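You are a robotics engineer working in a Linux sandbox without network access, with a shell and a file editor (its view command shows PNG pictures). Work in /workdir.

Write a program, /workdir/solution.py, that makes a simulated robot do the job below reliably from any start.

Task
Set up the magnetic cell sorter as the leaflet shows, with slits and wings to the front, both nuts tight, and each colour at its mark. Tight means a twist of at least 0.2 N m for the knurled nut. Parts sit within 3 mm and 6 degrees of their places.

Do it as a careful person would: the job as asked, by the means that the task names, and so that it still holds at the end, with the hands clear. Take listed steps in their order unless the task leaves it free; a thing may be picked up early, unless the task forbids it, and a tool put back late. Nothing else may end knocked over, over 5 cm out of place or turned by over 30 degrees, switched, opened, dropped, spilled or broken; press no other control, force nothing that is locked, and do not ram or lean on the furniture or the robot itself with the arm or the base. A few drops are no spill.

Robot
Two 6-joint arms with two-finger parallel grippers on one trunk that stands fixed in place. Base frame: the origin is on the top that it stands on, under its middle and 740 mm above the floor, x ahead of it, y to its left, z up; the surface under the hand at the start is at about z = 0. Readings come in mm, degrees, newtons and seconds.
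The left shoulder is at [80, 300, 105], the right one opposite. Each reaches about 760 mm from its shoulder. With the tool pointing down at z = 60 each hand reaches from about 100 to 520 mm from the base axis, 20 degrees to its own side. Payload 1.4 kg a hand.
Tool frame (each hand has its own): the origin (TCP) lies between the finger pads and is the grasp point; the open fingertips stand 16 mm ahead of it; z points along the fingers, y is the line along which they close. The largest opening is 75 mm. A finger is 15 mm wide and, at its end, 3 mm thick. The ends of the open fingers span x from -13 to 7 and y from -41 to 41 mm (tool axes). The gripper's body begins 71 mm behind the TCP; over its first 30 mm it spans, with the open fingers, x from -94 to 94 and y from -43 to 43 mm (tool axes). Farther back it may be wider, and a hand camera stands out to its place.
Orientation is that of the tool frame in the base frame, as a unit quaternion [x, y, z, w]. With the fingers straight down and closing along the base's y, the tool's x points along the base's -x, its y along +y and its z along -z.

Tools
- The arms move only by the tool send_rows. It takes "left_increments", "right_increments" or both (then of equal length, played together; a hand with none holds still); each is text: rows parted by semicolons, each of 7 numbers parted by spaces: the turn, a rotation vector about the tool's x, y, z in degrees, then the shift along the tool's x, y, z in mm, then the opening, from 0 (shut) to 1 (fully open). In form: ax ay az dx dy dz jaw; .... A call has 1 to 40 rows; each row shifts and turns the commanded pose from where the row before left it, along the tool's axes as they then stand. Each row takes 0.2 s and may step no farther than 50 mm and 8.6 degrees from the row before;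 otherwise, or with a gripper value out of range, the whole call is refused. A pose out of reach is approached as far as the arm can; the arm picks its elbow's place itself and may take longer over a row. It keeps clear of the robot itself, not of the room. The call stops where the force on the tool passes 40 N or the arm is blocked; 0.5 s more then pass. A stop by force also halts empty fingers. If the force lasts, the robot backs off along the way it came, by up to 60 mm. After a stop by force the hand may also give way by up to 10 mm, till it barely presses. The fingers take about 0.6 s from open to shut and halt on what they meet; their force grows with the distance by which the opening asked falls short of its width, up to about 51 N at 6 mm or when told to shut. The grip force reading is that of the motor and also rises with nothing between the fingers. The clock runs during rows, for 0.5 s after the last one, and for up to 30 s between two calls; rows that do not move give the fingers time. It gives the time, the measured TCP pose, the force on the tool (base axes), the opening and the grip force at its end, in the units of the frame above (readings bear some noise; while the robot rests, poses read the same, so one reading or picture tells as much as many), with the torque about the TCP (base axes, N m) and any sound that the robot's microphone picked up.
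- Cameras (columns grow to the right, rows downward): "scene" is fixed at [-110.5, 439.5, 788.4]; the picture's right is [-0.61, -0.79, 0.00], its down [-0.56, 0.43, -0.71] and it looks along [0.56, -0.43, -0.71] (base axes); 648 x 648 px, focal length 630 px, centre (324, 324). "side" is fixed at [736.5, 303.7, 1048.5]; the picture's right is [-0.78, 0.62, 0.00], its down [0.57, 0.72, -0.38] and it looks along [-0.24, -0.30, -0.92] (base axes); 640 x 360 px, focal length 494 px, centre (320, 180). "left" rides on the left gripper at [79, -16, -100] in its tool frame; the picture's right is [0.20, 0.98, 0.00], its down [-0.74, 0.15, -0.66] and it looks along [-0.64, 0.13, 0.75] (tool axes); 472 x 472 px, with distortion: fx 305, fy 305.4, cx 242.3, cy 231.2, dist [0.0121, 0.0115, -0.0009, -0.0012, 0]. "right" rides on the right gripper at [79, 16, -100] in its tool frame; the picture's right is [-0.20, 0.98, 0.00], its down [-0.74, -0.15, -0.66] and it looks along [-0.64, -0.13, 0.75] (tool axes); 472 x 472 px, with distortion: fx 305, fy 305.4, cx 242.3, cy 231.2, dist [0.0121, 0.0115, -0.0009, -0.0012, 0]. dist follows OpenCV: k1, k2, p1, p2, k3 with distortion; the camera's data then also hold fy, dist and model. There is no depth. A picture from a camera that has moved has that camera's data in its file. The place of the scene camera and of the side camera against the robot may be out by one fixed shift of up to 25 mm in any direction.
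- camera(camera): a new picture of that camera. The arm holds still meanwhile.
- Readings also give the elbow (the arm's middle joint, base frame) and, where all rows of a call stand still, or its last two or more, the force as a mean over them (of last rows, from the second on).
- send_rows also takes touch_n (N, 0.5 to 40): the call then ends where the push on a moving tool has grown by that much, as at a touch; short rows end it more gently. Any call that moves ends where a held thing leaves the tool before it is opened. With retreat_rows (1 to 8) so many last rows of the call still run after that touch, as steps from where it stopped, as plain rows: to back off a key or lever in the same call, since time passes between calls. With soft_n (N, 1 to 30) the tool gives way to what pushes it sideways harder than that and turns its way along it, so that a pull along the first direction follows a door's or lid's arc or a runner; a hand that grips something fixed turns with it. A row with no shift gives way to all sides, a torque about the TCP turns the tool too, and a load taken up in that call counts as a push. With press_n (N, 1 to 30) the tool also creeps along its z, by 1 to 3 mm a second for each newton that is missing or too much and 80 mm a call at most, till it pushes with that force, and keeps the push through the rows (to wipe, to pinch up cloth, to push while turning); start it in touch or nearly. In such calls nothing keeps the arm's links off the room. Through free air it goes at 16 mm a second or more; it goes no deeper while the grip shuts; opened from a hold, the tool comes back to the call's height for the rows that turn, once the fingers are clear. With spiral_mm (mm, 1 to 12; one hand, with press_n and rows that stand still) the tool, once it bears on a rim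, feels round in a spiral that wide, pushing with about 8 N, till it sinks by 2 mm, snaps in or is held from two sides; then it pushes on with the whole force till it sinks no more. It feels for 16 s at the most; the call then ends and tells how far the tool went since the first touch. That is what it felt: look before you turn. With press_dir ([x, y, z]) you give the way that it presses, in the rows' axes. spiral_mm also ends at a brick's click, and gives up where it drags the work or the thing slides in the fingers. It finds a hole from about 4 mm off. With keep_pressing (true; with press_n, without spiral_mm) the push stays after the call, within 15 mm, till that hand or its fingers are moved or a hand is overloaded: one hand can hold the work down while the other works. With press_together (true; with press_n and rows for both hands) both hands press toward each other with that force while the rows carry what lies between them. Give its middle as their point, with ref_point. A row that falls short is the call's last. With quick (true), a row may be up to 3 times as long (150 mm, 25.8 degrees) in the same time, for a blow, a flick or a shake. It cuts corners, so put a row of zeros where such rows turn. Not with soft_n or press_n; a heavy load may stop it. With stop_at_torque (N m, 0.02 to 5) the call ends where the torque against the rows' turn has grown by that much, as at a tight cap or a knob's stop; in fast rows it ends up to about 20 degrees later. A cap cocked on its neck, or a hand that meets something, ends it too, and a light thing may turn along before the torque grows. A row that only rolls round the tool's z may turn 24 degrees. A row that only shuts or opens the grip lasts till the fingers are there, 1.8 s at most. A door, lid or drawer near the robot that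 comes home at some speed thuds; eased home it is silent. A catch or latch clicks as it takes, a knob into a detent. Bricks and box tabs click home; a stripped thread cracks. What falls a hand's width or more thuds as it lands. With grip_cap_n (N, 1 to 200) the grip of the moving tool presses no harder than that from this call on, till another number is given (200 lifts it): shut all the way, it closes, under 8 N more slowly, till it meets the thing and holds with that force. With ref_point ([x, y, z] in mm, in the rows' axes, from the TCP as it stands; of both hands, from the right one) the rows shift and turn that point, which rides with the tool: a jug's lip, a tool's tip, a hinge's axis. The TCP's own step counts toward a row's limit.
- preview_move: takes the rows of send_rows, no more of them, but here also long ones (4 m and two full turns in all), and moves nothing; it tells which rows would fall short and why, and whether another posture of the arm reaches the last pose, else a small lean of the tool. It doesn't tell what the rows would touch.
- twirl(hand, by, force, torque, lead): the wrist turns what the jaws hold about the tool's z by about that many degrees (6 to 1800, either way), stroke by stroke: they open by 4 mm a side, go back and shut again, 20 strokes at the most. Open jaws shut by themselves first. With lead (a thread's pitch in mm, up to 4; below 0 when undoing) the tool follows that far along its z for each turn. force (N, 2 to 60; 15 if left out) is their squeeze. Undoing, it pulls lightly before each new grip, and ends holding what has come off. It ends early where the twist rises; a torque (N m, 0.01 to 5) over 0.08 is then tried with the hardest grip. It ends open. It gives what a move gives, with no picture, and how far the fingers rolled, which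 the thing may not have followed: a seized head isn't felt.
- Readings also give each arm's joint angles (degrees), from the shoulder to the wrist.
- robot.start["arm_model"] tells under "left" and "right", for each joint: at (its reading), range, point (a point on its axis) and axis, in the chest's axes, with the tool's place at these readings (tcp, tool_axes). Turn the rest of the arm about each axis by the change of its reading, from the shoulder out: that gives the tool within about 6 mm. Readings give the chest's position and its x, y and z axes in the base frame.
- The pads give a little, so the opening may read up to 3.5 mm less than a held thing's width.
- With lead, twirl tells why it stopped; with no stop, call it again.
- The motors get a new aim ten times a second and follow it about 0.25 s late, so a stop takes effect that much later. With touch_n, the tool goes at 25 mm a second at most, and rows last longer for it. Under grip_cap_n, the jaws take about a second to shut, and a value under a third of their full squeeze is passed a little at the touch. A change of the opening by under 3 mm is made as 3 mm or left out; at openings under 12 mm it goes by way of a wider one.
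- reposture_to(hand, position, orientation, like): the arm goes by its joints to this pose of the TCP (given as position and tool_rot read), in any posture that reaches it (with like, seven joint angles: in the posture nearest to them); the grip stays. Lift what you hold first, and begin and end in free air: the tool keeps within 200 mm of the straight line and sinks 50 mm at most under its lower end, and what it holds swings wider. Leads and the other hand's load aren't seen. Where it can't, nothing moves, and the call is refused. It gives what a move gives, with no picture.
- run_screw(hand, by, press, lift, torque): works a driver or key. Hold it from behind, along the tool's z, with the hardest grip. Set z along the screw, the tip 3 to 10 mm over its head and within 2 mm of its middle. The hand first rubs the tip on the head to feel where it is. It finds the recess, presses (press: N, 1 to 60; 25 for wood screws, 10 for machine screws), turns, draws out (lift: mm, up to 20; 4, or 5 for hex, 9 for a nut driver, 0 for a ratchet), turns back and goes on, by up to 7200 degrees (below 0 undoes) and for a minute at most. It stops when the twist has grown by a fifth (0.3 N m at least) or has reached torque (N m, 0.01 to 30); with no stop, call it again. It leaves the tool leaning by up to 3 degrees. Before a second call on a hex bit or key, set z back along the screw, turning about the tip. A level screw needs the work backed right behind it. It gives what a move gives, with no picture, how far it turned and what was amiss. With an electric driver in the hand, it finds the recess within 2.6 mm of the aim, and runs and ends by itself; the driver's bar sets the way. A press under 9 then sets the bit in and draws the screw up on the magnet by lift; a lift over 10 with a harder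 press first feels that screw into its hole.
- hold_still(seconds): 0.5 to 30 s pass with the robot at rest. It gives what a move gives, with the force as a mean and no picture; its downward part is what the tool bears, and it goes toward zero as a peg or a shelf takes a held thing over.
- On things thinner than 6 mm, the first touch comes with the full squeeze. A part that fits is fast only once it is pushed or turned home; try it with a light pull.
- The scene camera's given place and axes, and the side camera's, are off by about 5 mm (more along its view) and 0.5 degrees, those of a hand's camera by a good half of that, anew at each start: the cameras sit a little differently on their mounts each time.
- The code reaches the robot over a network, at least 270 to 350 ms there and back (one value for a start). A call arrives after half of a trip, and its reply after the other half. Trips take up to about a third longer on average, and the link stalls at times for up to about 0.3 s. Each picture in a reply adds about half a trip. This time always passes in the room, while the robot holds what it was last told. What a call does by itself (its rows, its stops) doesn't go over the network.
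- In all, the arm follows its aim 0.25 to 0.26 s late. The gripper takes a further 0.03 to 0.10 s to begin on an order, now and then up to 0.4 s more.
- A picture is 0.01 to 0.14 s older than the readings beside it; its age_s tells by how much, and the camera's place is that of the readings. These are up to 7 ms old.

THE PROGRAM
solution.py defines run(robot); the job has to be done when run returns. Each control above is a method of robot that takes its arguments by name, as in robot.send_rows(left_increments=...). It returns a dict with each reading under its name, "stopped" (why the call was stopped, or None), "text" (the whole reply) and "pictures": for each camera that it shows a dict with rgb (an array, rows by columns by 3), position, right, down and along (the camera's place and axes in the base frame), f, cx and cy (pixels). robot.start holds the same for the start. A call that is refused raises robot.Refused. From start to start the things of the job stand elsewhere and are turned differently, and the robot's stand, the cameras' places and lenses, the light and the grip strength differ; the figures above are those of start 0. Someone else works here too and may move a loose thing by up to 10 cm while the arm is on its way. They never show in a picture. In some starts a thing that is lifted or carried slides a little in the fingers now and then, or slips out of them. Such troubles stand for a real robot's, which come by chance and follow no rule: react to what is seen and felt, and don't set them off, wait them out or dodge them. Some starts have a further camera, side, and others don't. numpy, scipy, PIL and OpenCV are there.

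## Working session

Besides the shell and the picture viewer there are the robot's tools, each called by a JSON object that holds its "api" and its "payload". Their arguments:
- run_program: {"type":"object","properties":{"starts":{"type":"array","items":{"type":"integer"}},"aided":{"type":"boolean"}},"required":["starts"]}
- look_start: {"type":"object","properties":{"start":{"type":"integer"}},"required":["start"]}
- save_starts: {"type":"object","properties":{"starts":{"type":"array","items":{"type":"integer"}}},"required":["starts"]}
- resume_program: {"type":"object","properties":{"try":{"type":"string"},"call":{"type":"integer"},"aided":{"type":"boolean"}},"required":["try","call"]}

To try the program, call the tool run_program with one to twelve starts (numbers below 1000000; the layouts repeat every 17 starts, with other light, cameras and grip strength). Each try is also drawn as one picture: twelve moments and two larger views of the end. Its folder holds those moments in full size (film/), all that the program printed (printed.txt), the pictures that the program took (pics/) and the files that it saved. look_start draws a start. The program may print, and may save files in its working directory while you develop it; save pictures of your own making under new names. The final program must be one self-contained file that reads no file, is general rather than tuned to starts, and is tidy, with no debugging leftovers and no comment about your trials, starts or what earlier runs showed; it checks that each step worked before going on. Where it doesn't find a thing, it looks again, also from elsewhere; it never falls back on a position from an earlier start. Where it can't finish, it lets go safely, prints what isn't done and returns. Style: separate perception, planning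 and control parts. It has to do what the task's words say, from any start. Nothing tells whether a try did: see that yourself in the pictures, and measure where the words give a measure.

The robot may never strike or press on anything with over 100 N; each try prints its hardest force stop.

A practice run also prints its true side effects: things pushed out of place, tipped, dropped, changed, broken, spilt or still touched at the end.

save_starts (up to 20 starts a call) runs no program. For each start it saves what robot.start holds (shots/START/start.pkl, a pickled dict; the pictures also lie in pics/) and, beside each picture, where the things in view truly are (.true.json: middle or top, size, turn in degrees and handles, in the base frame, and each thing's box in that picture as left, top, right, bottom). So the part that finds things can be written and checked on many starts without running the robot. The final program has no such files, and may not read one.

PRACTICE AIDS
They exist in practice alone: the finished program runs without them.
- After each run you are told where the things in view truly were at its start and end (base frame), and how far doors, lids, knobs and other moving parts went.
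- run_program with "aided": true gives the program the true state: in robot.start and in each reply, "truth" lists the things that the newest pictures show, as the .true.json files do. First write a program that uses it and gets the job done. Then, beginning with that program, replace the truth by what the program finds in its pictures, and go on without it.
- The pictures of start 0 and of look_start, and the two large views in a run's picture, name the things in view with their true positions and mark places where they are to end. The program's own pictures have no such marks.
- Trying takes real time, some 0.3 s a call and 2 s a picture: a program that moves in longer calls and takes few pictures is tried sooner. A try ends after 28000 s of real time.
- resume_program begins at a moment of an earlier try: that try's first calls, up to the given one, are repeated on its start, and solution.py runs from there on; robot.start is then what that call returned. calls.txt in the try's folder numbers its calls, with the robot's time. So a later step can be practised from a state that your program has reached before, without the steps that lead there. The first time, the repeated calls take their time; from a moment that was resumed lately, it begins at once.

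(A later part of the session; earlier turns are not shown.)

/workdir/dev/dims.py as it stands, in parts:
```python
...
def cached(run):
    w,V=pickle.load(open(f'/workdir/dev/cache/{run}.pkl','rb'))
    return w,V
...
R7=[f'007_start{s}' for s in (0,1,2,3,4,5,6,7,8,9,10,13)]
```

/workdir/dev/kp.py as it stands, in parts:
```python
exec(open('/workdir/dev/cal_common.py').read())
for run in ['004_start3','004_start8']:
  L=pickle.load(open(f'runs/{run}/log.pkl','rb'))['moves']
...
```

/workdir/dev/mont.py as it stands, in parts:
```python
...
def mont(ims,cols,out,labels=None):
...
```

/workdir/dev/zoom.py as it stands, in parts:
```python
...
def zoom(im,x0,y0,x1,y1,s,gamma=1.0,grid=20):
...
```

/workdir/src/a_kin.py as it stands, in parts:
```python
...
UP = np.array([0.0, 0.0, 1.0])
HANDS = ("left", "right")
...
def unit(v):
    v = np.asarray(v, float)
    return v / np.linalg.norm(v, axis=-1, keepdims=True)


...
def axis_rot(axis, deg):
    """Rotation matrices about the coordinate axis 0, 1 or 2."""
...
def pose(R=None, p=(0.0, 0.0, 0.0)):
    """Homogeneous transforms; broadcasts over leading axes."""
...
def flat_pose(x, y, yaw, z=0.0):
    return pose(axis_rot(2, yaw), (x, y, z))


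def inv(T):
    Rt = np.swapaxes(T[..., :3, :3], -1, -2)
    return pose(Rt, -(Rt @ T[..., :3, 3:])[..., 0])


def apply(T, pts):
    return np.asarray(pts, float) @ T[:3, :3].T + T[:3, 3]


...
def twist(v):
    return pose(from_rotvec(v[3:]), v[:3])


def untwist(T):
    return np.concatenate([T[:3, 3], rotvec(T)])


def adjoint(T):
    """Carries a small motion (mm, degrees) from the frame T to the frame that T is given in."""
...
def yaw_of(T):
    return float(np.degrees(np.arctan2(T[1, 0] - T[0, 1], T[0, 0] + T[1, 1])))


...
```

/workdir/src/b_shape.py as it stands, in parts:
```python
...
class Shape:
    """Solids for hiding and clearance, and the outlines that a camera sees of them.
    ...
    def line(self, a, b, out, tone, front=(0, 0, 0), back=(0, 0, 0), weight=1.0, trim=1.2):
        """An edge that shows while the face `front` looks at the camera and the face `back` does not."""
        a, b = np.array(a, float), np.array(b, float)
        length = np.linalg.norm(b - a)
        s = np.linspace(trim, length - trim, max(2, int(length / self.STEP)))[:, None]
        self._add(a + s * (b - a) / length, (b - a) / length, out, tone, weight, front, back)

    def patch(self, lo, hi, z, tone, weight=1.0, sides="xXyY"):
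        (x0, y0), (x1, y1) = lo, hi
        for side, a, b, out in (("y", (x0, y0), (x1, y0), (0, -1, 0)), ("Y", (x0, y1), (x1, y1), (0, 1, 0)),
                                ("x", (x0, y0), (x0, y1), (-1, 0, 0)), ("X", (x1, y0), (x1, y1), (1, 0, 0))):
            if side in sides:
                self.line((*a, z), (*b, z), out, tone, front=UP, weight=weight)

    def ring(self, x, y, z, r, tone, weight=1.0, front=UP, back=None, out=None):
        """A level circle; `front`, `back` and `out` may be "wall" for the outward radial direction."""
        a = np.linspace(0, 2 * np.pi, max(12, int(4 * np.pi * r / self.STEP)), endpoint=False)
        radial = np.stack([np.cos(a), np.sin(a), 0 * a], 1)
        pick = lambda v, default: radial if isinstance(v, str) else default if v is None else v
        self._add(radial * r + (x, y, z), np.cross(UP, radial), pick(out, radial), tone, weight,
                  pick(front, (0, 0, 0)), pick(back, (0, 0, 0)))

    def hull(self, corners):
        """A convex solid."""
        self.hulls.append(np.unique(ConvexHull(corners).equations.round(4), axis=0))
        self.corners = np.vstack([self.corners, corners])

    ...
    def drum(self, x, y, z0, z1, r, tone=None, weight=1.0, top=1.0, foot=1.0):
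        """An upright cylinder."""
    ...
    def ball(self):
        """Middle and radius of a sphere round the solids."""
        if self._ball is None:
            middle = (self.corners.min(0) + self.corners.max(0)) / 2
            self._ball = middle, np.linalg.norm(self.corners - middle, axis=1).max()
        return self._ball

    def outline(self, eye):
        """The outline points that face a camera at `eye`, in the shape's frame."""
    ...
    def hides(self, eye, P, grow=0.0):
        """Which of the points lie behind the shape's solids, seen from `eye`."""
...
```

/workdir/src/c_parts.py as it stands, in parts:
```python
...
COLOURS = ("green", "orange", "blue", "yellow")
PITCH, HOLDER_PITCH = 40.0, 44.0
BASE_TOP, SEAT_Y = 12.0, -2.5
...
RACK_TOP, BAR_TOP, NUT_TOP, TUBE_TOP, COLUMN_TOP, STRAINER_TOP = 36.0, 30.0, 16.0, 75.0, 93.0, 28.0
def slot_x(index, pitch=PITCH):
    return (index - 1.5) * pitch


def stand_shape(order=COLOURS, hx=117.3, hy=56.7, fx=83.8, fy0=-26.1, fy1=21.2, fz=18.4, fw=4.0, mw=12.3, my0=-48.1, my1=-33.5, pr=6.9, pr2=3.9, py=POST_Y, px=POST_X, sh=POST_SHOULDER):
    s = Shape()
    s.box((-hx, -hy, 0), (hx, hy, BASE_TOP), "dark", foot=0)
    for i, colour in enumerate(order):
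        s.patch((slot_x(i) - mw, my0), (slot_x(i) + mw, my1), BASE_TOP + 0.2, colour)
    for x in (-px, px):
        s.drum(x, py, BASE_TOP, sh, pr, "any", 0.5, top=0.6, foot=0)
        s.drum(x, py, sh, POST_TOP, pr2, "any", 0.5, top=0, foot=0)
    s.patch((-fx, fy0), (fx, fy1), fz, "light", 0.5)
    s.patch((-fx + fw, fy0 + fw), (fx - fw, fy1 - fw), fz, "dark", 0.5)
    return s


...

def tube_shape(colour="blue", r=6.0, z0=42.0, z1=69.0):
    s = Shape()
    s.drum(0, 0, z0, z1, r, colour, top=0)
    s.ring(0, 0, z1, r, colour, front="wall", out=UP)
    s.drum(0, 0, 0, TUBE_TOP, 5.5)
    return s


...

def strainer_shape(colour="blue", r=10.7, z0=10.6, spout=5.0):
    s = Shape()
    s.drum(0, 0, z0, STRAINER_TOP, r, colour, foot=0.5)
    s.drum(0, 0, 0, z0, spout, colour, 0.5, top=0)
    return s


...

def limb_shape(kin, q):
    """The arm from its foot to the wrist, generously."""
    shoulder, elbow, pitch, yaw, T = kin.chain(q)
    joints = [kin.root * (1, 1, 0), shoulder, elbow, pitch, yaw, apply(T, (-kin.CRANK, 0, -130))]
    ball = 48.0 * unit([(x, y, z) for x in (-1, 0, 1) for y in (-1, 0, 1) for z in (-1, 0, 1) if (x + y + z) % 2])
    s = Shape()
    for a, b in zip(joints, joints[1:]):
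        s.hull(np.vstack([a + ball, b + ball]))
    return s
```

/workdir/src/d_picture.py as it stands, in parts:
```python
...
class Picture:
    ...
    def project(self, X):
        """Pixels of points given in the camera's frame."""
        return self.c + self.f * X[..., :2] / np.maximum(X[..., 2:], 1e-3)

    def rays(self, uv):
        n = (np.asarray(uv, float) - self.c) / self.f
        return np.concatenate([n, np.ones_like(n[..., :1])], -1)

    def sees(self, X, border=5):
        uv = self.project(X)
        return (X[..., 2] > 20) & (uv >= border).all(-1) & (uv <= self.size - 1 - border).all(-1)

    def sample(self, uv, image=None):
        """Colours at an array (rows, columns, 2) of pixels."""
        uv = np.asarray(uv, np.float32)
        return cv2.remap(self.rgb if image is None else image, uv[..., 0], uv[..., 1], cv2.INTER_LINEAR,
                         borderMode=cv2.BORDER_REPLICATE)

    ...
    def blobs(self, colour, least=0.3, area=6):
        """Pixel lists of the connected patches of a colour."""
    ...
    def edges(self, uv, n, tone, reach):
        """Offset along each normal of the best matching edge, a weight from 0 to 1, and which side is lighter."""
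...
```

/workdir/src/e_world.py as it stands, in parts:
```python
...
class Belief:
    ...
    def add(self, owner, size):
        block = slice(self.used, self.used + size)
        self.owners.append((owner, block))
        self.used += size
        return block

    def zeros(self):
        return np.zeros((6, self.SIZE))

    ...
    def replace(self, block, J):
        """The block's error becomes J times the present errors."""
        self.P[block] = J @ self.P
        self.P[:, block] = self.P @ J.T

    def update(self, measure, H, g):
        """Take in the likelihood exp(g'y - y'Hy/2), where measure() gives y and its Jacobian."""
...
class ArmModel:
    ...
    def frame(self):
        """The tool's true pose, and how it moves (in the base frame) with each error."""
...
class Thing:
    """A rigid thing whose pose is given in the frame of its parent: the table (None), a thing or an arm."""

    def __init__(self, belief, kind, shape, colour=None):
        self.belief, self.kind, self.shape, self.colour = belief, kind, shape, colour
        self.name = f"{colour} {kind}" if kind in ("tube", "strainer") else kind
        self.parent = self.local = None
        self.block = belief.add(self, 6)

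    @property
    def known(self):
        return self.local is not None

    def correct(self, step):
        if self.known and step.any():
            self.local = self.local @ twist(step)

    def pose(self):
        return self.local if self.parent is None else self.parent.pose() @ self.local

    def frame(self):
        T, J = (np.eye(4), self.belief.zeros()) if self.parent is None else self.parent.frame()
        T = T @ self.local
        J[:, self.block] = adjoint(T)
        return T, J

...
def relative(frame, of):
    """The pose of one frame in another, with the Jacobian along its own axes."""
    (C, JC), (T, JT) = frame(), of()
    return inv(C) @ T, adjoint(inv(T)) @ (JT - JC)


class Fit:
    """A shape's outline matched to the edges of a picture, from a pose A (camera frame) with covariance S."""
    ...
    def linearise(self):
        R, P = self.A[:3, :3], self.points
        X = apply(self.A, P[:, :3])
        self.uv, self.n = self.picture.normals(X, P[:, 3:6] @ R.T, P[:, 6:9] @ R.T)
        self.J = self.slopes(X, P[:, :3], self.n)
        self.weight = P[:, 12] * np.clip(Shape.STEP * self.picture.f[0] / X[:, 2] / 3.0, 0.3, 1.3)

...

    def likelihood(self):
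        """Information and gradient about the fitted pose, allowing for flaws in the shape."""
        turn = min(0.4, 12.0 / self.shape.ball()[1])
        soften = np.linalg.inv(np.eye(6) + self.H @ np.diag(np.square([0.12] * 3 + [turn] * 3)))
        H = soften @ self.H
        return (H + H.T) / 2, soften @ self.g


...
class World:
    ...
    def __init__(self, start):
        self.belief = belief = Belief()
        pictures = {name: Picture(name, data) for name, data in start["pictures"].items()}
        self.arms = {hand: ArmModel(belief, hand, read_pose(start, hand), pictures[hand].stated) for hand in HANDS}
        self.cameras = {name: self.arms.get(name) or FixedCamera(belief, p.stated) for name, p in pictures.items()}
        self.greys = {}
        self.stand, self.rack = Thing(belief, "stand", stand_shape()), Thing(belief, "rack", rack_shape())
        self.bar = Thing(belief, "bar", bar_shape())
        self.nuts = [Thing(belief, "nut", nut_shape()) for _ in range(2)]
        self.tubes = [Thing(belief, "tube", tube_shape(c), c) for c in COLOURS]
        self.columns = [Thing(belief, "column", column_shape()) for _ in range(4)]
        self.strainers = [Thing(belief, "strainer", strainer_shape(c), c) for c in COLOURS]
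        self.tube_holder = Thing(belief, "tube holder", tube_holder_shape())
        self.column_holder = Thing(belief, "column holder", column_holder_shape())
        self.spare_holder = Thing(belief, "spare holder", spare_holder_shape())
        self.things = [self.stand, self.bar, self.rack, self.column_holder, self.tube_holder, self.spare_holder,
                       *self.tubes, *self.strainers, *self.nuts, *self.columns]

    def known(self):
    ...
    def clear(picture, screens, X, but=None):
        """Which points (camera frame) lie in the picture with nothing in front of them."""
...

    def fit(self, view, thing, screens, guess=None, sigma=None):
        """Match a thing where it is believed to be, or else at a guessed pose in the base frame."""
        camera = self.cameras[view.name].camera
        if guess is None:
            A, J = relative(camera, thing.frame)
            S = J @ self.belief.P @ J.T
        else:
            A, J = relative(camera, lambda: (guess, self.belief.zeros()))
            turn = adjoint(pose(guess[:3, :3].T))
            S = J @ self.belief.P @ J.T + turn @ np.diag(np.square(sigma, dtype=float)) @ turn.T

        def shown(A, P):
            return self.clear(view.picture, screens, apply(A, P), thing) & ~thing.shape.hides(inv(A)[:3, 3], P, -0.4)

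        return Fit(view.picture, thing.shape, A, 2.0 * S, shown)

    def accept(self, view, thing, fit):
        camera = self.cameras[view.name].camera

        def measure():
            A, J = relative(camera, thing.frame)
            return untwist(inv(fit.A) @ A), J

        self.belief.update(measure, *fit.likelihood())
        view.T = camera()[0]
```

View /workdir/v/a.png

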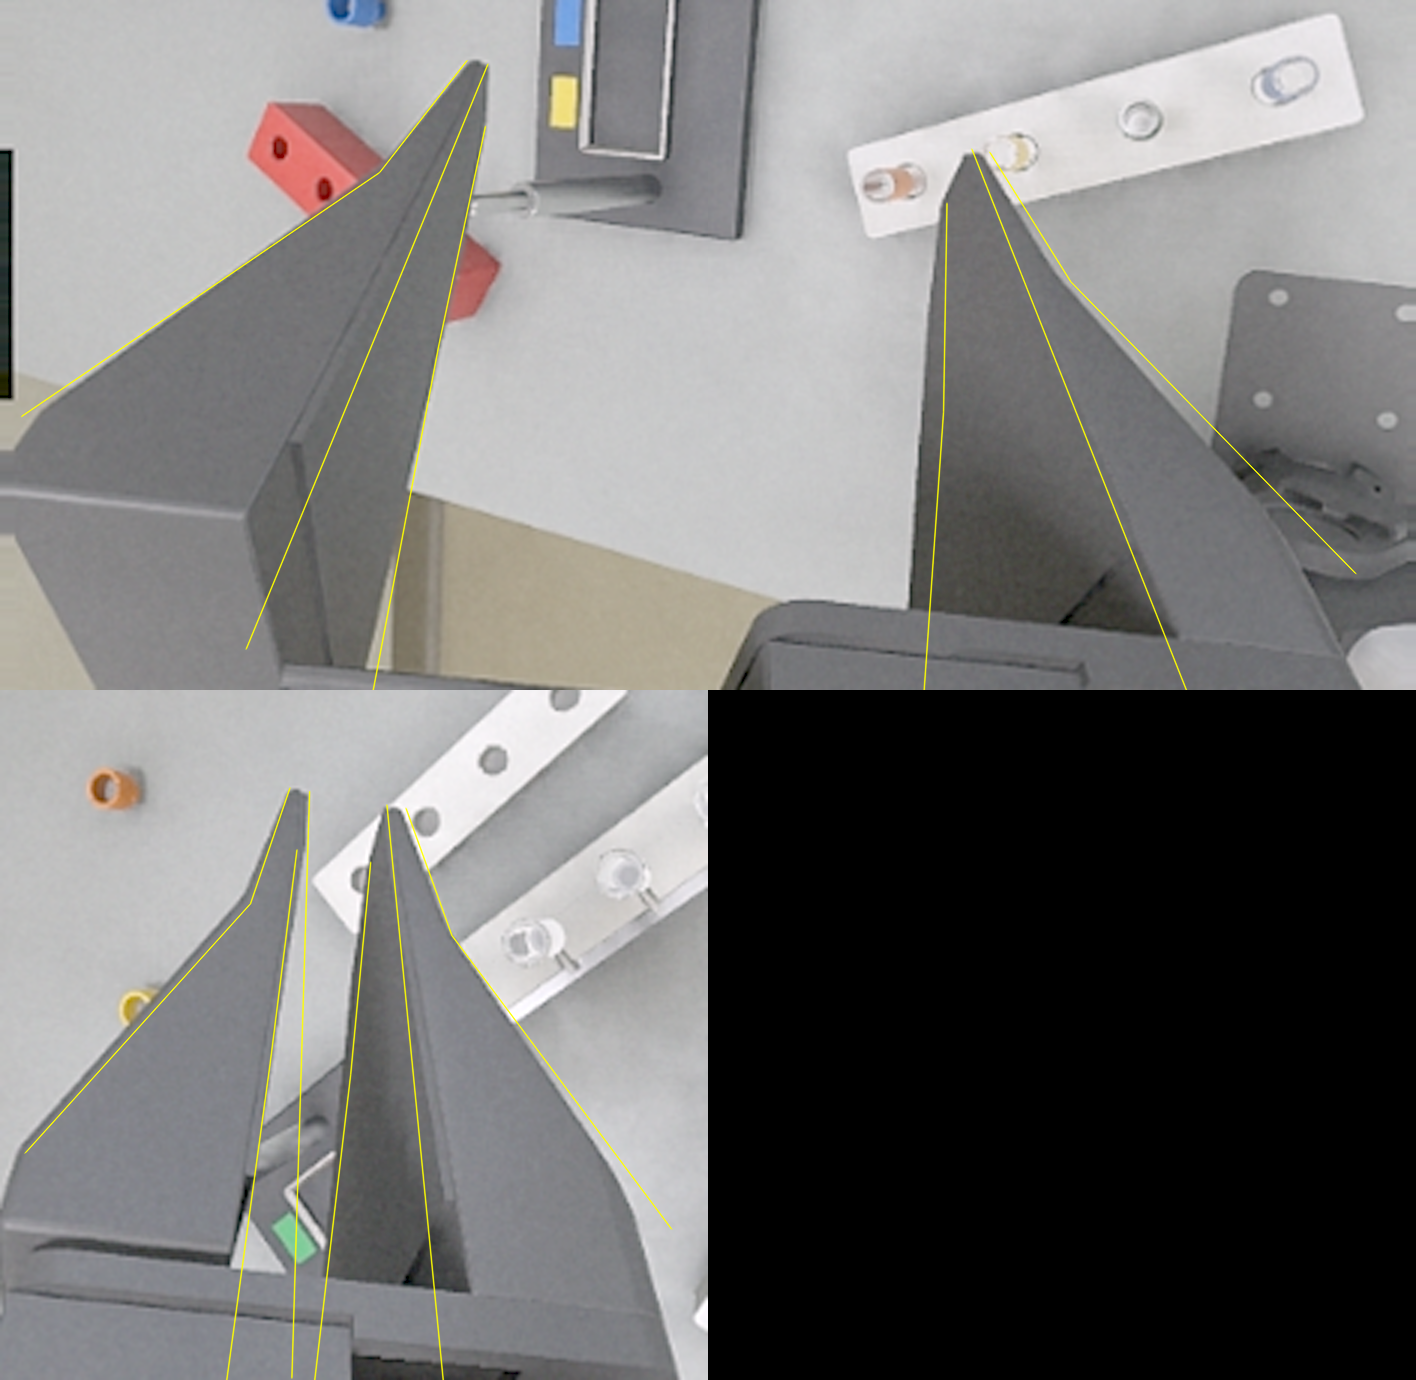

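```bash
cd /workdir; cat > dev/fing.py <<'E'
exec(open('/workdir/dev/dims.py').read())
D=dict(ax=8,ay=2.7,bx=9,by=6.5,cx=10,cy=19,dx=-3,dy=0,ex=-40,ey=2,tz=15,tx=8,bz=-14,ux=8,uy=0)
def build(D,w,cy):
    g=type('D',(),D);s=Shape();s.STEP=1.2
    for sd in(-1,1):
        m=lambda p:(np.array(p,float)+(0,w/2,0))*(1,sd,1)
        o=np.array((0,sd,0.))
        s.line(m((g.ax,g.ay,g.tz)),m((g.bx,g.by,g.bz)),o,'dark',trim=2)
        s.line(m((g.bx,g.by,g.bz)),m((g.cx,g.cy,-45)),o,'dark',trim=4)
        if sd*cy<w/2-5:
            s.line(m((g.dx,g.dy,g.tz)),m((g.ex,g.ey,-42)),-o,'dark',trim=4)
        if sd*cy<w/2-35: s.line(m((g.dx,g.dy,g.tz)),m((g.ax,g.uy,g.tz)),(0,-sd,1),'dark',trim=2.5,weight=2)
        s.line(m((g.ax,.9,g.tz)),m((g.ax,1.8,g.tz)),UP,'dark',trim=0,weight=3)
    return s
S=[];cov={}
for run in R7+['004_start3','004_start8']:
    w,V=cached(run)
    for h,a in w.arms.items(): k=a.block.start;cov[run,h]=w.belief.P[k+6:k+12,k+6:k+12]*2
    for v in V[:(99 if run[2]=='7' else 60):(1 if run[2]=='7' else 8)]:
        if v.name in HANDS:
            v.picture.rgb=v.picture.rgb.astype(np.float32);S.append((v.picture,(run,v.name),v.stance[v.name][2],w.arms[v.name].mount,w.arms[v.name].stated_mount))
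print(np.sqrt(np.diag(list(cov.values())[0])))
ids=sorted(cov);corr={i:np.zeros(6) for i in ids};free=[k for k in D if k not in('tx','ux')];n=len(free)+1
for reach in (8,6,4,3,2,2,2):
    H=np.zeros((n+6*len(ids),)*2);g=np.zeros(len(H));rs=[]
    for p,i,wd,M,_ in S:
        A=inv(M@twist(corr[i]));O=[build(d,wd,M[1,3]).points for d in [D]+[{**D,k:D[k]+1e-5} for k in free]]
        if any(len(o)!=len(O[0]) for o in O): continue
        f=Fit.__new__(Fit);f.picture=p;f.A=A;f.points=O[0];f.linearise()
        off,cl,li=p.edges(f.uv,f.n,f.points[:,9:12],reach)
        Jd=[((p.project(apply(A,o[:,:3]))-f.uv)*f.n).sum(1)/1e-5 for o in O[1:]]
        J=np.column_stack(Jd+[0*li,-f.J@adjoint(inv(A))]);wt=f.points[:,12]*cl/(1+(off/(.3*reach))**2)/.45**2*.1
        k=n+6*ids.index(i);ix=np.r_[:n,k:k+6];H[np.ix_(ix,ix)]+=J.T@(J*wt[:,None]);g[ix]+=J.T@(wt*off);rs.append(np.c_[off,cl])
    H[:n,:n]+=np.eye(n)/4
    for j,i in enumerate(ids):
        k=slice(n+6*j,n+6*j+6);W=np.linalg.inv(cov[i]);H[k,k]+=W;g[k]-=W@corr[i]
    x=np.linalg.solve(H,g)
    for j,k in enumerate(free): D[k]+=x[j]
    for j,i in enumerate(ids): corr[i]+=x[n+6*j:n+6*j+6]
    r=np.vstack(rs);inl=abs(r[:,0])<1;print(reach,r[inl,1].sum()/len(r),np.sqrt(np.average(r[inl,0]**2,weights=r[inl,1])))
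print({k:round(float(v),2) for k,v in D.items()})
C=np.array(list(corr.values()));print(C.mean(0),C.std(0))
E={i:untwist(inv(M0)@M@twist(corr[i])) for p,i,wd,M,M0 in S}
for h in HANDS: X=np.array([v for k,v in E.items() if k[1]==h]);print(h,X.mean(0),X.std(0))
for k,v in E.items():
    if k[0][-1] in '38' and '13' not in k[0]: print(k,v)
E
OMP_NUM_THREADS=1 python3 dev/fing.py
```

```text
[0.89 0.75 1.56 0.14 0.26 0.3 ]
8 0.11888901014734639 0.5812615686219545
6 0.45859219437302157 0.5520716761434573
4 0.7885402268104653 0.38832958619571945
3 0.8412928387398442 0.2940452960866089
2 0.8446627888385165 0.26129264524576135
2 0.8438584555005791 0.2443766382218571
2 0.8433594036904224 0.24340364604202475
{'ax': 5.58, 'ay': 2.84, 'bx': 5.49, 'by': 7.66, 'cx': 5.95, 'cy': 21.13, 'dx': -7.03, 'dy': -0.28, 'ex': -57.6, 'ey': 2.64, 'tz': 15.13, 'tx': 8.0, 'bz': -11.75, 'ux': 8.0, 'uy': 0.01}
[-0.11  0.06 -0.37 -0.01  0.05 -0.05] [0.94 0.82 1.58 0.11 0.11 0.16]
left [-0.01 -0.01  0.52  0.21 -0.03  0.05] [1.45 1.78 3.74 0.16 0.16 0.19]
right [-0.64  1.15 -1.24  0.18  0.12 -0.08] [1.36 1.   2.6  0.14 0.14 0.19]
('007_start3', 'right') [-0.24  1.76 -0.42  0.28  0.05 -0.3 ]
('007_start3', 'left') [-0.16 -0.62  3.8   0.48 -0.04  0.19]
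('007_start8', 'right') [-0.8   0.01 -6.13  0.39  0.29  0.1 ]
('007_start8', 'left') [ 0.14  1.48 -0.24  0.29 -0.01  0.25]
('004_start3', 'left') [-0.63 -0.87  3.93  0.37  0.14  0.16]
('004_start3', 'right') [-0.12  1.43 -0.77  0.09  0.03 -0.31]
('004_start8', 'left') [-0.01  1.29 -0.34  0.21  0.05  0.22]
('004_start8', 'right') [-0.73 -0.26 -5.99  0.29  0.27  0.19]
```

```bash
cd /workdir; OMP_NUM_THREADS=1 python3 - <<'E'
exec(open('/workdir/dev/dims.py').read())
w,V=cached('007_start4')
ims=[]
for i,v in enumerate(V): print(i,v.name,end='; ')
g=lambda i:np.clip(V[i].picture.rgb[...,::-1],0,255).astype(np.uint8)
mont([zoom(g(4),160,30,460,330,2,0.9,20),zoom(g(5),200,0,500,300,2,0.9,20),zoom(g(17),0,0,300,300,2,0.9,20),zoom(g(10),0,0,300,300,2,.9,20)],2,'/workdir/v/a.png')
E
```

```text
0 scene; 1 right; 2 left; 3 side; 4 scene; 5 side; 6 left; 7 left; 8 left; 9 left; 10 left; 11 left; 12 left; 13 right; 14 right; 15 right; 16 right; 17 right; 18 right; 19 right; 
```

View /workdir/v/a.png

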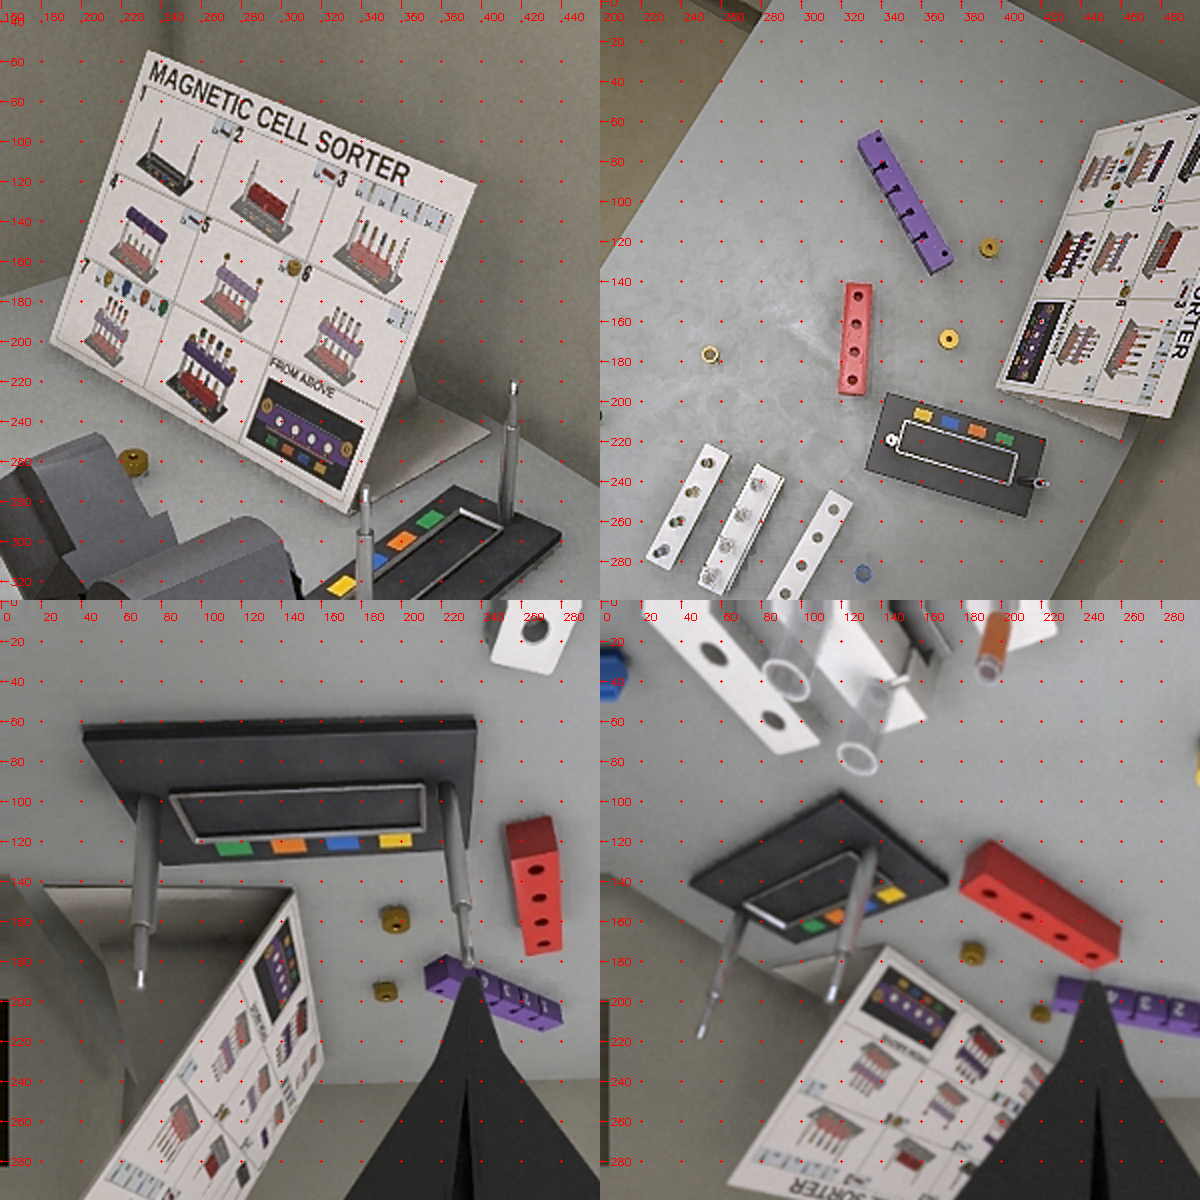

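```bash
cd /workdir; OMP_NUM_THREADS=1 python3 - <<'E'
exec(open('/workdir/dev/dims.py').read())
w,V=cached('007_start4')
def ray(i,uv): v=V[i];return v.final[:3,3],unit(v.final[:3,:3]@v.picture.rays(uv))
def tri(*obs):
    A=np.zeros((3,3));b=np.zeros(3)
    for i,uv in obs: p,d=ray(i,uv);M=np.eye(3)-np.outer(d,d);A+=M;b+=M@p
    return np.linalg.solve(A,b)
BR=tri((4,(334.3,286.3)),(5,(398,193.3)),(17,(146,143.5)));TR=tri((4,(398.3,121.3)),(5,(485,208.3)),(10,(63,291)));BL=tri((4,(184.8,200.8)),(5,(448,65.3)))
print(BR,TR,BL,np.linalg.norm(BR-BL),np.linalg.norm(TR-BR))
x=unit((BR-BL)*(1,1,0));T=pose(np.stack([x,np.cross(UP,x),UP],1),(BR+BL)/2*(1,1,0));print(yaw_of(T),T[:3,3]);print(apply(inv(T),[BL,BR,TR]))
n=unit(np.cross(BR-BL,TR-BR))
for uv in [(234,55),(294,217.3),(342,242),(331,276),(283.3,249.3),(230,72),(216.5,113),(201,157),(393,142),(374,186),(348,233),(283,95),(332,116)]:
    p,d=ray(4,uv);X=p+d*((BR-p)@n)/(d@n);L=apply(inv(T),X);print(uv,L,np.linalg.norm(L[1:]-apply(inv(T),BR)[1:]))
p,d=ray(4,(405,246));print(apply(inv(T),p-d*p[2]/d[2]))
print('spare holder',tri((5,(307,250.5-3)),(10,(110,72))))
for i,uv in((5,(317,254)),(10,(87,60)),(17,(267,14))): print(ray(i,uv))
print(tri((5,(317,254)),(10,(87,60)),(17,(267,14))),tri((5,(309,268)),(10,(57,27))))
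E
```

```text
[ 606.8  -200.48    2.25] [ 627.28 -348.89  263.17] [1021.24 -143.53    4.44] 418.34656005247865 300.87258885513353
-172.17600987598786 [ 814.02 -172.01    0.  ]
[[-209.17    0.      4.44]
 [ 209.17    0.      2.25]
 [ 209.08  149.82  263.17]]
(234, 55) [-207.6   149.13  264.16] 301.38417441280535
(294, 217.3) [70.96 37.69 68.62] 76.32255924087502
(342, 242) [190.87  38.51  69.42] 77.42678856667366
(331, 276) [195.15   7.38  15.19] 14.891390409546688
(283.3, 249.3) [73.37  6.96 15.08] 14.591427796331562
(230, 72) [-203.25  133.05  236.12] 269.0663537477551
(216.5, 113) [-202.71   92.22  165.02] 187.0790074575483
(201, 157) [-204.81   46.85   86.01] 95.97161079216934
(393, 142) [214.68 133.11 234.06] 267.3050634926831
(374, 186) [211.1   93.66 165.37] 188.09287234554805
(348, 233) [195.9   47.92  85.77] 96.2880984466511
(283, 95) [-53.49 132.87 235.04] 268.0405279865796
(332, 116) [ 72.4  132.94 234.49] 267.59463943363653
[208.55 190.63   0.  ]
spare holder [347.3  -50.49  37.71]
(array([ 400.5 ,  -61.  , 1124.41]), array([-0.05, -0.02, -1.  ]))
(array([150.31, 226.51, 334.67]), array([ 0.39, -0.64, -0.66]))
(array([ 143.37, -222.63,  334.79]), array([ 0.49,  0.34, -0.8 ]))
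[341.82 -85.36  15.44] [297.85 -85.72  15.64]
```

```bash
cd /workdir; python3 - <<'E'
s=open('src/c_parts.py').read()
a=s.index('def tube_shape');b=s.index('def limb_shape')
s=s[:a]+'''def tube_shape(colour="blue", r=5.9, z0=41.6, z1=69.3):
    s = Shape()
    s.drum(0, 0, z0, z1, r, colour, top=0)
    s.ring(0, 0, z1, r, colour, front="wall", out=UP)
    s.drum(0, 0, 0, TUBE_TOP, 5.4)
    return s


def column_shape(r=7.7, rim=8.7, z0=44.0):
    s = Shape()
    s.drum(0, 0, z0, COLUMN_TOP - 2, r, "any", 0.6, top=0, foot=0.5)
    s.ring(0, 0, COLUMN_TOP - 0.5, rim, "any", 0.6)
    s.drum(0, 0, 0, z0, 4.0)
    return s


def strainer_shape(colour="blue", r=10.9, z0=11.3, spout=5.1, inner=8.7):
    s = Shape()
    s.drum(0, 0, z0, STRAINER_TOP, r, colour, foot=0.5)
    s.drum(0, 0, 0, z0, spout, colour, 0.5, top=0)
    return s


def tube_holder_shape(hx=87.6, hy=18.7, top=29.1):
    s = Shape()
    s.box((-hx, -hy, 0), (hx, hy, top))
    s.patch((-hx, -hy), (hx, hy), top, "light")
    return s


def column_holder_shape(hx=88.0, y0=-14.6, y1=21.3, top=49.2):
    s = Shape()
    s.box((-hx, y0, 0), (hx, y1, top))
    s.patch((-hx, y0), (hx, y1), top, "light")
    return s


def spare_holder_shape(hx=88.0, hy=19.0, top=16.0, r=6.5):
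    s = Shape()
    s.box((-hx, -hy, 0), (hx, hy, top))
    s.patch((-hx, -hy), (hx, hy), top, "light")
    for i in range(4):
        s.ring(slot_x(i, HOLDER_PITCH), 0, top, r, "dark", 2.0)
    return s


def on_leaflet(x, up):
    """A place on the leaflet's face, from its distances along and up that face."""
    return np.array([x, 0.5 * up, 2.5 + 0.866 * up])


def leaflet_shape():
    s = Shape()
    s.STEP = 7.0
    s.hull([(x, y, z) for x in (-209, 209) for y, z in ((0, 0), (0, 2.4), (150.5, 263), (191, 0))])
    face, up, along = np.array([0, -0.866, 0.5]), np.array([0, 0.5, 0.866]), np.array([1.0, 0, 0])
    for (x0, u0), (x1, u1), tone, weight in (((-209, 0), (209, 301), "light", 0.7), ((72, 15), (193, 77), "dark", 2.0)):
        for a, b, out in (((x0, u0), (x1, u0), -up), ((x0, u1), (x1, u1), up),
                          ((x0, u0), (x0, u1), -along), ((x1, u0), (x1, u1), along)):
            s.line(on_leaflet(*a), on_leaflet(*b), out, tone, front=face, weight=weight)
    return s


# ------------------------------------------------------- the robot's shape

@lru_cache(maxsize=None)
def gripper_shape(hand, width):
    """The gripper's solids and its fingers' outline, in the tool frame."""
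    s = Shape()
    s.STEP = 1.5
    knuckle = [(6, 0, -12), (-22, 0, -12), (6, 7.7, -12), (-22, 7.7, -12)]
    tip = knuckle + [(6, 0, 15.3), (-7.5, 0, 15.3), (6, 3, 15.3), (-7.5, 3, 15.3)]
    root = knuckle + [(7, 23, -48), (9, 25, -70), (9, 3, -70), (-64, 3, -70), (-64, 25, -70)]
    for side in (-1, 1):
        at = lambda *points: (np.array(points, float) + (0, width / 2, 0)) * (1, side, 1)
        out = np.array([0.0, side, 0.0])
        s.hull(at(*tip))
        s.hull(at(*root))
        s.line(*at((5.58, 2.84, 15.13), (5.49, 7.66, -11.75)), out, "dark", trim=2)
        s.line(*at((5.49, 7.66, -11.75), (5.95, 21.13, -45)), out, "dark", trim=4)
        s.line(*at((-7.03, -0.28, 15.13), (-57.6, 2.64, -42)), -out, "dark", trim=4)
        s.line(*at((5.58, 0.9, 15.13), (5.58, 1.8, 15.13)), UP, "dark", weight=3, trim=0)
    s.box((-94, -45, -105), (12, 45, -66))
    s.box((-76, -32, -150), (-12, 32, -105))
    return s


'''+s[b:]
open('src/c_parts.py','w').write(s)
s=open('src/e_world.py').read()
s=s.replace('''        self.things = [self.stand, self.bar, self.rack, self.column_holder, self.tube_holder, self.spare_holder,
                       *self.tubes, *self.strainers, *self.nuts, *self.columns]
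''','''        self.leaflet = Thing(belief, "leaflet", leaflet_shape())
        self.things = [self.stand, self.bar, self.rack, self.column_holder, self.tube_holder, self.spare_holder,
                       *self.tubes, *self.strainers, *self.nuts, *self.columns, self.leaflet]
        self.order = COLOURS
''')
s=s.replace('''    def accept(self, view, thing, fit):
        camera = self.cameras[view.name].camera

        def measure():
            A, J = relative(camera, thing.frame)
            return untwist(inv(fit.A) @ A), J

        self.belief.update(measure, *fit.likelihood())
        view.T = camera()[0]
''','''    def accept(self, view, thing, fit):
        camera = self.cameras[view.name].camera

        def measure():
            A, J = relative(camera, thing.frame)
            return untwist(inv(fit.A) @ A), J

        self.belief.update(measure, *fit.likelihood())
        view.T = camera()[0]

    def sight_fingers(self, view):
        """The open fingers tell how the hand's camera sits on its mount."""
        arm = self.arms.get(view.name)
        if arm is not None and arm.width > 74:
            A, J = relative(arm.camera, arm.frame)
            fit = Fit(view.picture, gripper_shape(arm.hand, 75), A, 2.0 * J @ self.belief.P @ J.T,
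                      lambda A, P: view.picture.sees(apply(A, P)))
            if fit.quality > 0.6:
                self.accept(view, arm, fit)
''')
s=s.replace('''    def __init__(self, belief, kind, shape, colour=None):''','''    def __init__(self, belief, kind, shape, colour=None):''')
s=s.replace('''    @property
    def known(self):
        return self.local is not None
''','''    @property
    def known(self):
        return self.local is not None

    @property
    def small(self):
        return self.kind in ("tube", "strainer", "nut", "column")
''')
open('src/e_world.py','w').write(s)
E
cat > src/f_find.py <<'E'


# ------------------------------------------------ perception: finding things

def resting(shift, turn):
    """The doubt about a thing that lies flat on its support."""
    return (shift, shift, 0.1, 0.05, 0.05, turn)


class Finder:
    """Finds things anywhere on the table, from views whose cameras are roughly known."""

    REGION = np.array([[-120.0, -760.0], [1000.0, 560.0]])
    MIDDLE = {"tube": 55.5, "strainer": 18.0, "nut": 8.0}
    TUBE_FOOT, COLUMN_FOOT = 4.0, 5.0

    def __init__(self, world):
        self.world = world

    @staticmethod
    def on_level(view, uv, z):
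        """Where the rays of pixels meet a level plane; far away for those that do not."""
        d = view.picture.rays(uv) @ view.T[:3, :3].T
        return view.T[:3, 3] + d * (z - view.T[2, 3]) / np.minimum(d[..., 2:], -1e-3)

    def patches(self, view, colour, z, least, most):
        """Middles of the patches of a colour that would measure least to most mm across at a height."""
        found = []
        for blob in view.picture.blobs(colour, 0.25, 5):
            uv = (blob.min(0) + blob.max(0)) / 2
            p = self.on_level(view, uv, z)
            size = np.ptp(blob, axis=0).max() * apply(inv(view.T), p)[2] / view.picture.f[0]
            if least < size < most and self.inside(p):
                found.append(p)
        return found

    def inside(self, p):
        return bool((p[:2] > self.REGION[0]).all() and (p[:2] < self.REGION[1]).all())

    # -- large things, each from one view

    def beam_guesses(self, view, thing):
        colour, length, top = ("red", 158.0, RACK_TOP) if thing.kind == "rack" else ("purple", 224.0, BAR_TOP)
        for blob in view.picture.blobs(colour, 0.25, 80):
            points = self.on_level(view, blob[::len(blob) // 1500 + 1], 0.7 * top)[:, :2]
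            (x, y), (a, b), yaw = cv2.minAreaRect(points.astype(np.float32))
            a, b, yaw = (a, b, yaw) if a > b else (b, a, yaw + 90)
            if 0.5 * length < a < 1.2 * length + 50 and 22 < b < 110 and self.inside(np.array([x, y])):
                for along in (0,) if a > length - 8 else (-(length - a) / 2, (length - a) / 2):
                    for turn in (0, 180) if thing.kind == "bar" else (0,):
                        yield flat_pose(x, y, yaw) @ flat_pose(along, 0, turn), thing.shape

    def stand_guesses(self, view):
        """The four marks lie in a row; they also tell the order of the colours."""
        marks = [(c, p) for c in COLOURS for p in self.patches(view, c, BASE_TOP, 9, 36)]
        for first, a in marks:
            for last, b in marks:
                if first != last and abs(np.linalg.norm(b - a) - 3 * PITCH) < 18:
                    between = [[c for c, p in marks if np.linalg.norm(p - a - (b - a) * k / 3) < 8] for k in (1, 2)]
                    if all(between) and len({first, last, between[0][0], between[1][0]}) == 4:
                        row = flat_pose(*(a + b)[:2] / 2, np.degrees(np.arctan2(*(b - a)[1::-1])))
                        yield row @ pose(p=(0, 40.8, 0)), stand_shape((first, between[0][0], between[1][0], last))

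    def large(self, view, thing, screens):
        """The best match for the stand, the rack or the bar anywhere in a view, or None."""
        best, own = None, thing.shape
        for guess, thing.shape in list(self.stand_guesses(view) if thing.kind == "stand" else self.beam_guesses(view, thing)):
            fit = self.world.fit(view, thing, screens, guess, resting(5, 3), anywhere=True)
            if fit.quality > 0.62 and fit.count > 30 and (best is None or fit.score() > best.score()):
                best = fit
        thing.shape = own
        return best

    # -- other things, from several views

    def judge(self, thing, guess, sigma, views, most=6):
        """Refine a guessed pose over the nearest views; gives the mean quality, the pose and the fits."""
        turn = adjoint(pose(guess[:3, :3].T))
        S, fits = turn @ np.diag(np.square(sigma, dtype=float)) @ turn.T, []
        middle = apply(guess, thing.shape.ball()[0])
        for view in sorted(views, key=lambda v: np.linalg.norm(v.T[:3, 3] - middle) / v.picture.f[0]):
            A = inv(view.T) @ guess
            if len(fits) < most and view.picture.sees(apply(A, thing.shape.ball()[0]), -40):
                fit = Fit(view.picture, thing.shape, A, S + np.diag([0.5] * 3 + [0] * 3),
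                          self.world.shown(view, thing, view.screens))
                if fit.share > 0.45:
                    fits.append(fit)
                    if fit.quality > 0.5:
                        guess = view.T @ fit.A
                        S = S @ np.linalg.inv(np.eye(6) + 0.3 * fit.likelihood()[0] @ S)
        return (sum(f.quality for f in fits) / (len(fits) + 0.3)), guess, fits

    def spots(self, views, colour, z, size):
        """Places at a height where the views agree on a small patch of a colour, best first."""
        seen = [[p for p in self.patches(v, colour, z, 0.35 * size, 1.7 * size)
                 if self.world.clear(v.picture, v.screens, apply(inv(v.T), p[None]))[0]] for v in views]
        ranked = []
        for p in [p for some in seen for p in some]:
            near = [min(some, key=lambda s: np.linalg.norm(s - p)) if some else None for some in seen]
            agree = [q is not None and np.linalg.norm(q - p) < 9 for q in near]
            against = sum(self.world.clear(v.picture, v.screens, apply(inv(v.T), p[None]))[0]
                          for v, yes in zip(views, agree) if not yes)
            ranked.append((sum(agree) - 0.5 * against, np.mean([q for q, yes in zip(near, agree) if yes], 0)))
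        best = []
        for score, p in sorted(ranked, key=lambda r: -r[0]):
            if score > 0 and all(np.linalg.norm(p - q) > 14 for q in best):
                best.append(p)
        return best

    def postures(self, thing, views, foot=0.0, lying=True):
        """(quality, pose) for the places where a small coloured thing may stand or lie, best first."""
        colour, middle = thing.colour or "brass", self.MIDDLE[thing.kind]
        radius = thing.shape.drums[0][4]
        found = []
        for p in self.spots(views, colour, foot + middle, 27)[:5]:
            quality, T, _ = self.judge(thing, pose(p=(p[0], p[1], foot)), resting(3, 0.1), views)
            found.append((quality, T))
        if lying:
            for p in self.spots(views, colour, radius, 27)[:5]:
                tries = [flat_pose(p[0], p[1], yaw, radius) @ pose(axis_rot(1, 90)) @ pose(p=(0, 0, -middle))
                         for yaw in range(0, 360, 30)]
                T = max((self.judge(thing, T, (3, 3, 0.2, 0.3, 0.3, 12), views, 2)[:2] for T in tries), key=lambda r: r[0])[1]
                quality, T, _ = self.judge(thing, T, (2, 2, 0.3, 1, 1, 6), views)
                found.append((quality - 0.03, T))
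        return sorted(found, key=lambda r: -r[0])

    def slab_guesses(self, thing, views, count=4):
        """Poses where the views, laid onto the height of a holder's top, show a light oblong of its size."""
        cell, (lo, hi) = 4.0, (thing.shape.corners.min(0), thing.shape.corners.max(0))
        grid = np.stack(np.meshgrid(*[np.arange(a, b, cell) for a, b in self.REGION.T], [hi[2]], indexing="ij"), -1)[:, :, 0]
        total, shown = np.zeros((2,) + grid.shape[:2], np.float32), np.full(grid.shape[:2], 1.0, np.float32)
        for view in views:
            X = apply(inv(view.T), grid)
            ok = self.world.clear(view.picture, view.screens, X[::3, ::3].reshape(-1, 3)).reshape(X[::3, ::3].shape[:2])
            ok = cv2.erode(np.kron(ok, np.ones((3, 3), np.uint8))[:len(X), :X.shape[1]], np.ones((5, 5)))
            light = cv2.GaussianBlur(view.picture.sample(view.picture.project(X).clip(-9, 9999)).min(-1), (0, 0), 0.7)
            slope = np.array(np.gradient(light))
            total += ok * slope / (np.hypot(*slope) + 8.0)
            shown += ok
        slope, rim = total / shown, thing.shape.points[thing.shape.points[:, 11] > 0]
        found, half = [], int(hi[0] / cell) + 4
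        for yaw in range(0, 180, 3):
            R = axis_rot(2, yaw)
            at = ((rim[:, :3] - (lo + hi) / 2) @ R.T / cell).round().astype(int) + half
            kernels = np.zeros((2, 2 * half + 1, 2 * half + 1), np.float32)
            for k in (0, 1):
                np.add.at(kernels[k], (at[:, 0], at[:, 1]), -(rim[:, 6:9] @ R.T)[:, k])
            score = sum(cv2.filter2D(slope[k], -1, kernels[k]) for k in (0, 1))
            for _ in range(3):
                i, j = np.unravel_index(score.argmax(), score.shape)
                found.append((score[i, j], flat_pose(*grid[i, j, :2], yaw)))
                score[max(i - 8, 0):i + 9, max(j - 8, 0):j + 9] = 0
        best = []
        for _, T in sorted(found, key=lambda r: -r[0]):
            if len(best) < count and all(np.linalg.norm(T[:3, 3] - B[:3, 3]) > 25 for B in best):
                best.append(T)
        return [T @ flat_pose(0, 0, turn) @ pose(p=-(lo + hi) / 2 * (1, 1, 0)) for T in best
                for turn in ((0, 180) if abs(lo[1] + hi[1]) > 1 else (0,))]

    def leaflet_guesses(self, views):
        """Its dark panel shows a purple bar."""
        middle = on_leaflet(132, 52)
        for p in self.spots(views, "purple", middle[2], 85)[:3]:
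            for yaw in range(0, 360, 15):
                yield flat_pose(p[0], p[1], yaw) @ pose(p=-middle * (1, 1, 0))
E
python3 - <<'E'
s=open('/workdir/src/e_world.py').read()
a=s.index('    def fit(self, view');b=s.index('    def accept(')
s=s[:a]+'''    def shown(self, view, thing, screens):
        return lambda A, P: (self.clear(view.picture, screens, apply(A, P), thing)
                             & ~thing.shape.hides(inv(A)[:3, 3], P, -0.4))

    def fit(self, view, thing, screens, guess=None, sigma=None, anywhere=False):
        """Match a thing where it is believed to be, or else at a guessed pose in the base frame."""
        camera = self.cameras[view.name].camera
        A, J = relative(camera, thing.frame if guess is None else lambda: (guess, self.belief.zeros()))
        S = 2.0 * J @ self.belief.P @ J.T
        if guess is not None:
            turn = adjoint(pose(guess[:3, :3].T))
            S[:2] = S[:, :2] = 0
            S += turn @ np.diag(np.square(sigma, dtype=float)) @ turn.T
        return Fit(view.picture, thing.shape, A, S, self.shown(view, thing, screens))

'''+s[b:]
s=s.replace('''    def likelihood(self):''','''    def score(self):
        """Matched outline less unmatched outline."""
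        return self.count * (2 - 1 / self.quality) if self.quality else -np.inf

    def likelihood(self):''')
open('/workdir/src/e_world.py','w').write(s)
s=open('/workdir/src/f_find.py').read()
s=s.replace(", anywhere=True","")
open('/workdir/src/f_find.py','w').write(s)
s=open('/workdir/src/e_world.py').read()
s=s.replace(", anywhere=False","")
open('/workdir/src/e_world.py','w').write(s)
s=open('/workdir/src/c_parts.py').read()
s=s.replace('''    s = Shape()
    s.box((-hx, -hy, 0), (hx, hy, BASE_TOP), "dark", foot=0)''','''    s = Shape()
    s.order = order
    s.box((-hx, -hy, 0), (hx, hy, BASE_TOP), "dark", foot=0)''')
open('/workdir/src/c_parts.py','w').write(s)
E
```

```text
(no output)
```

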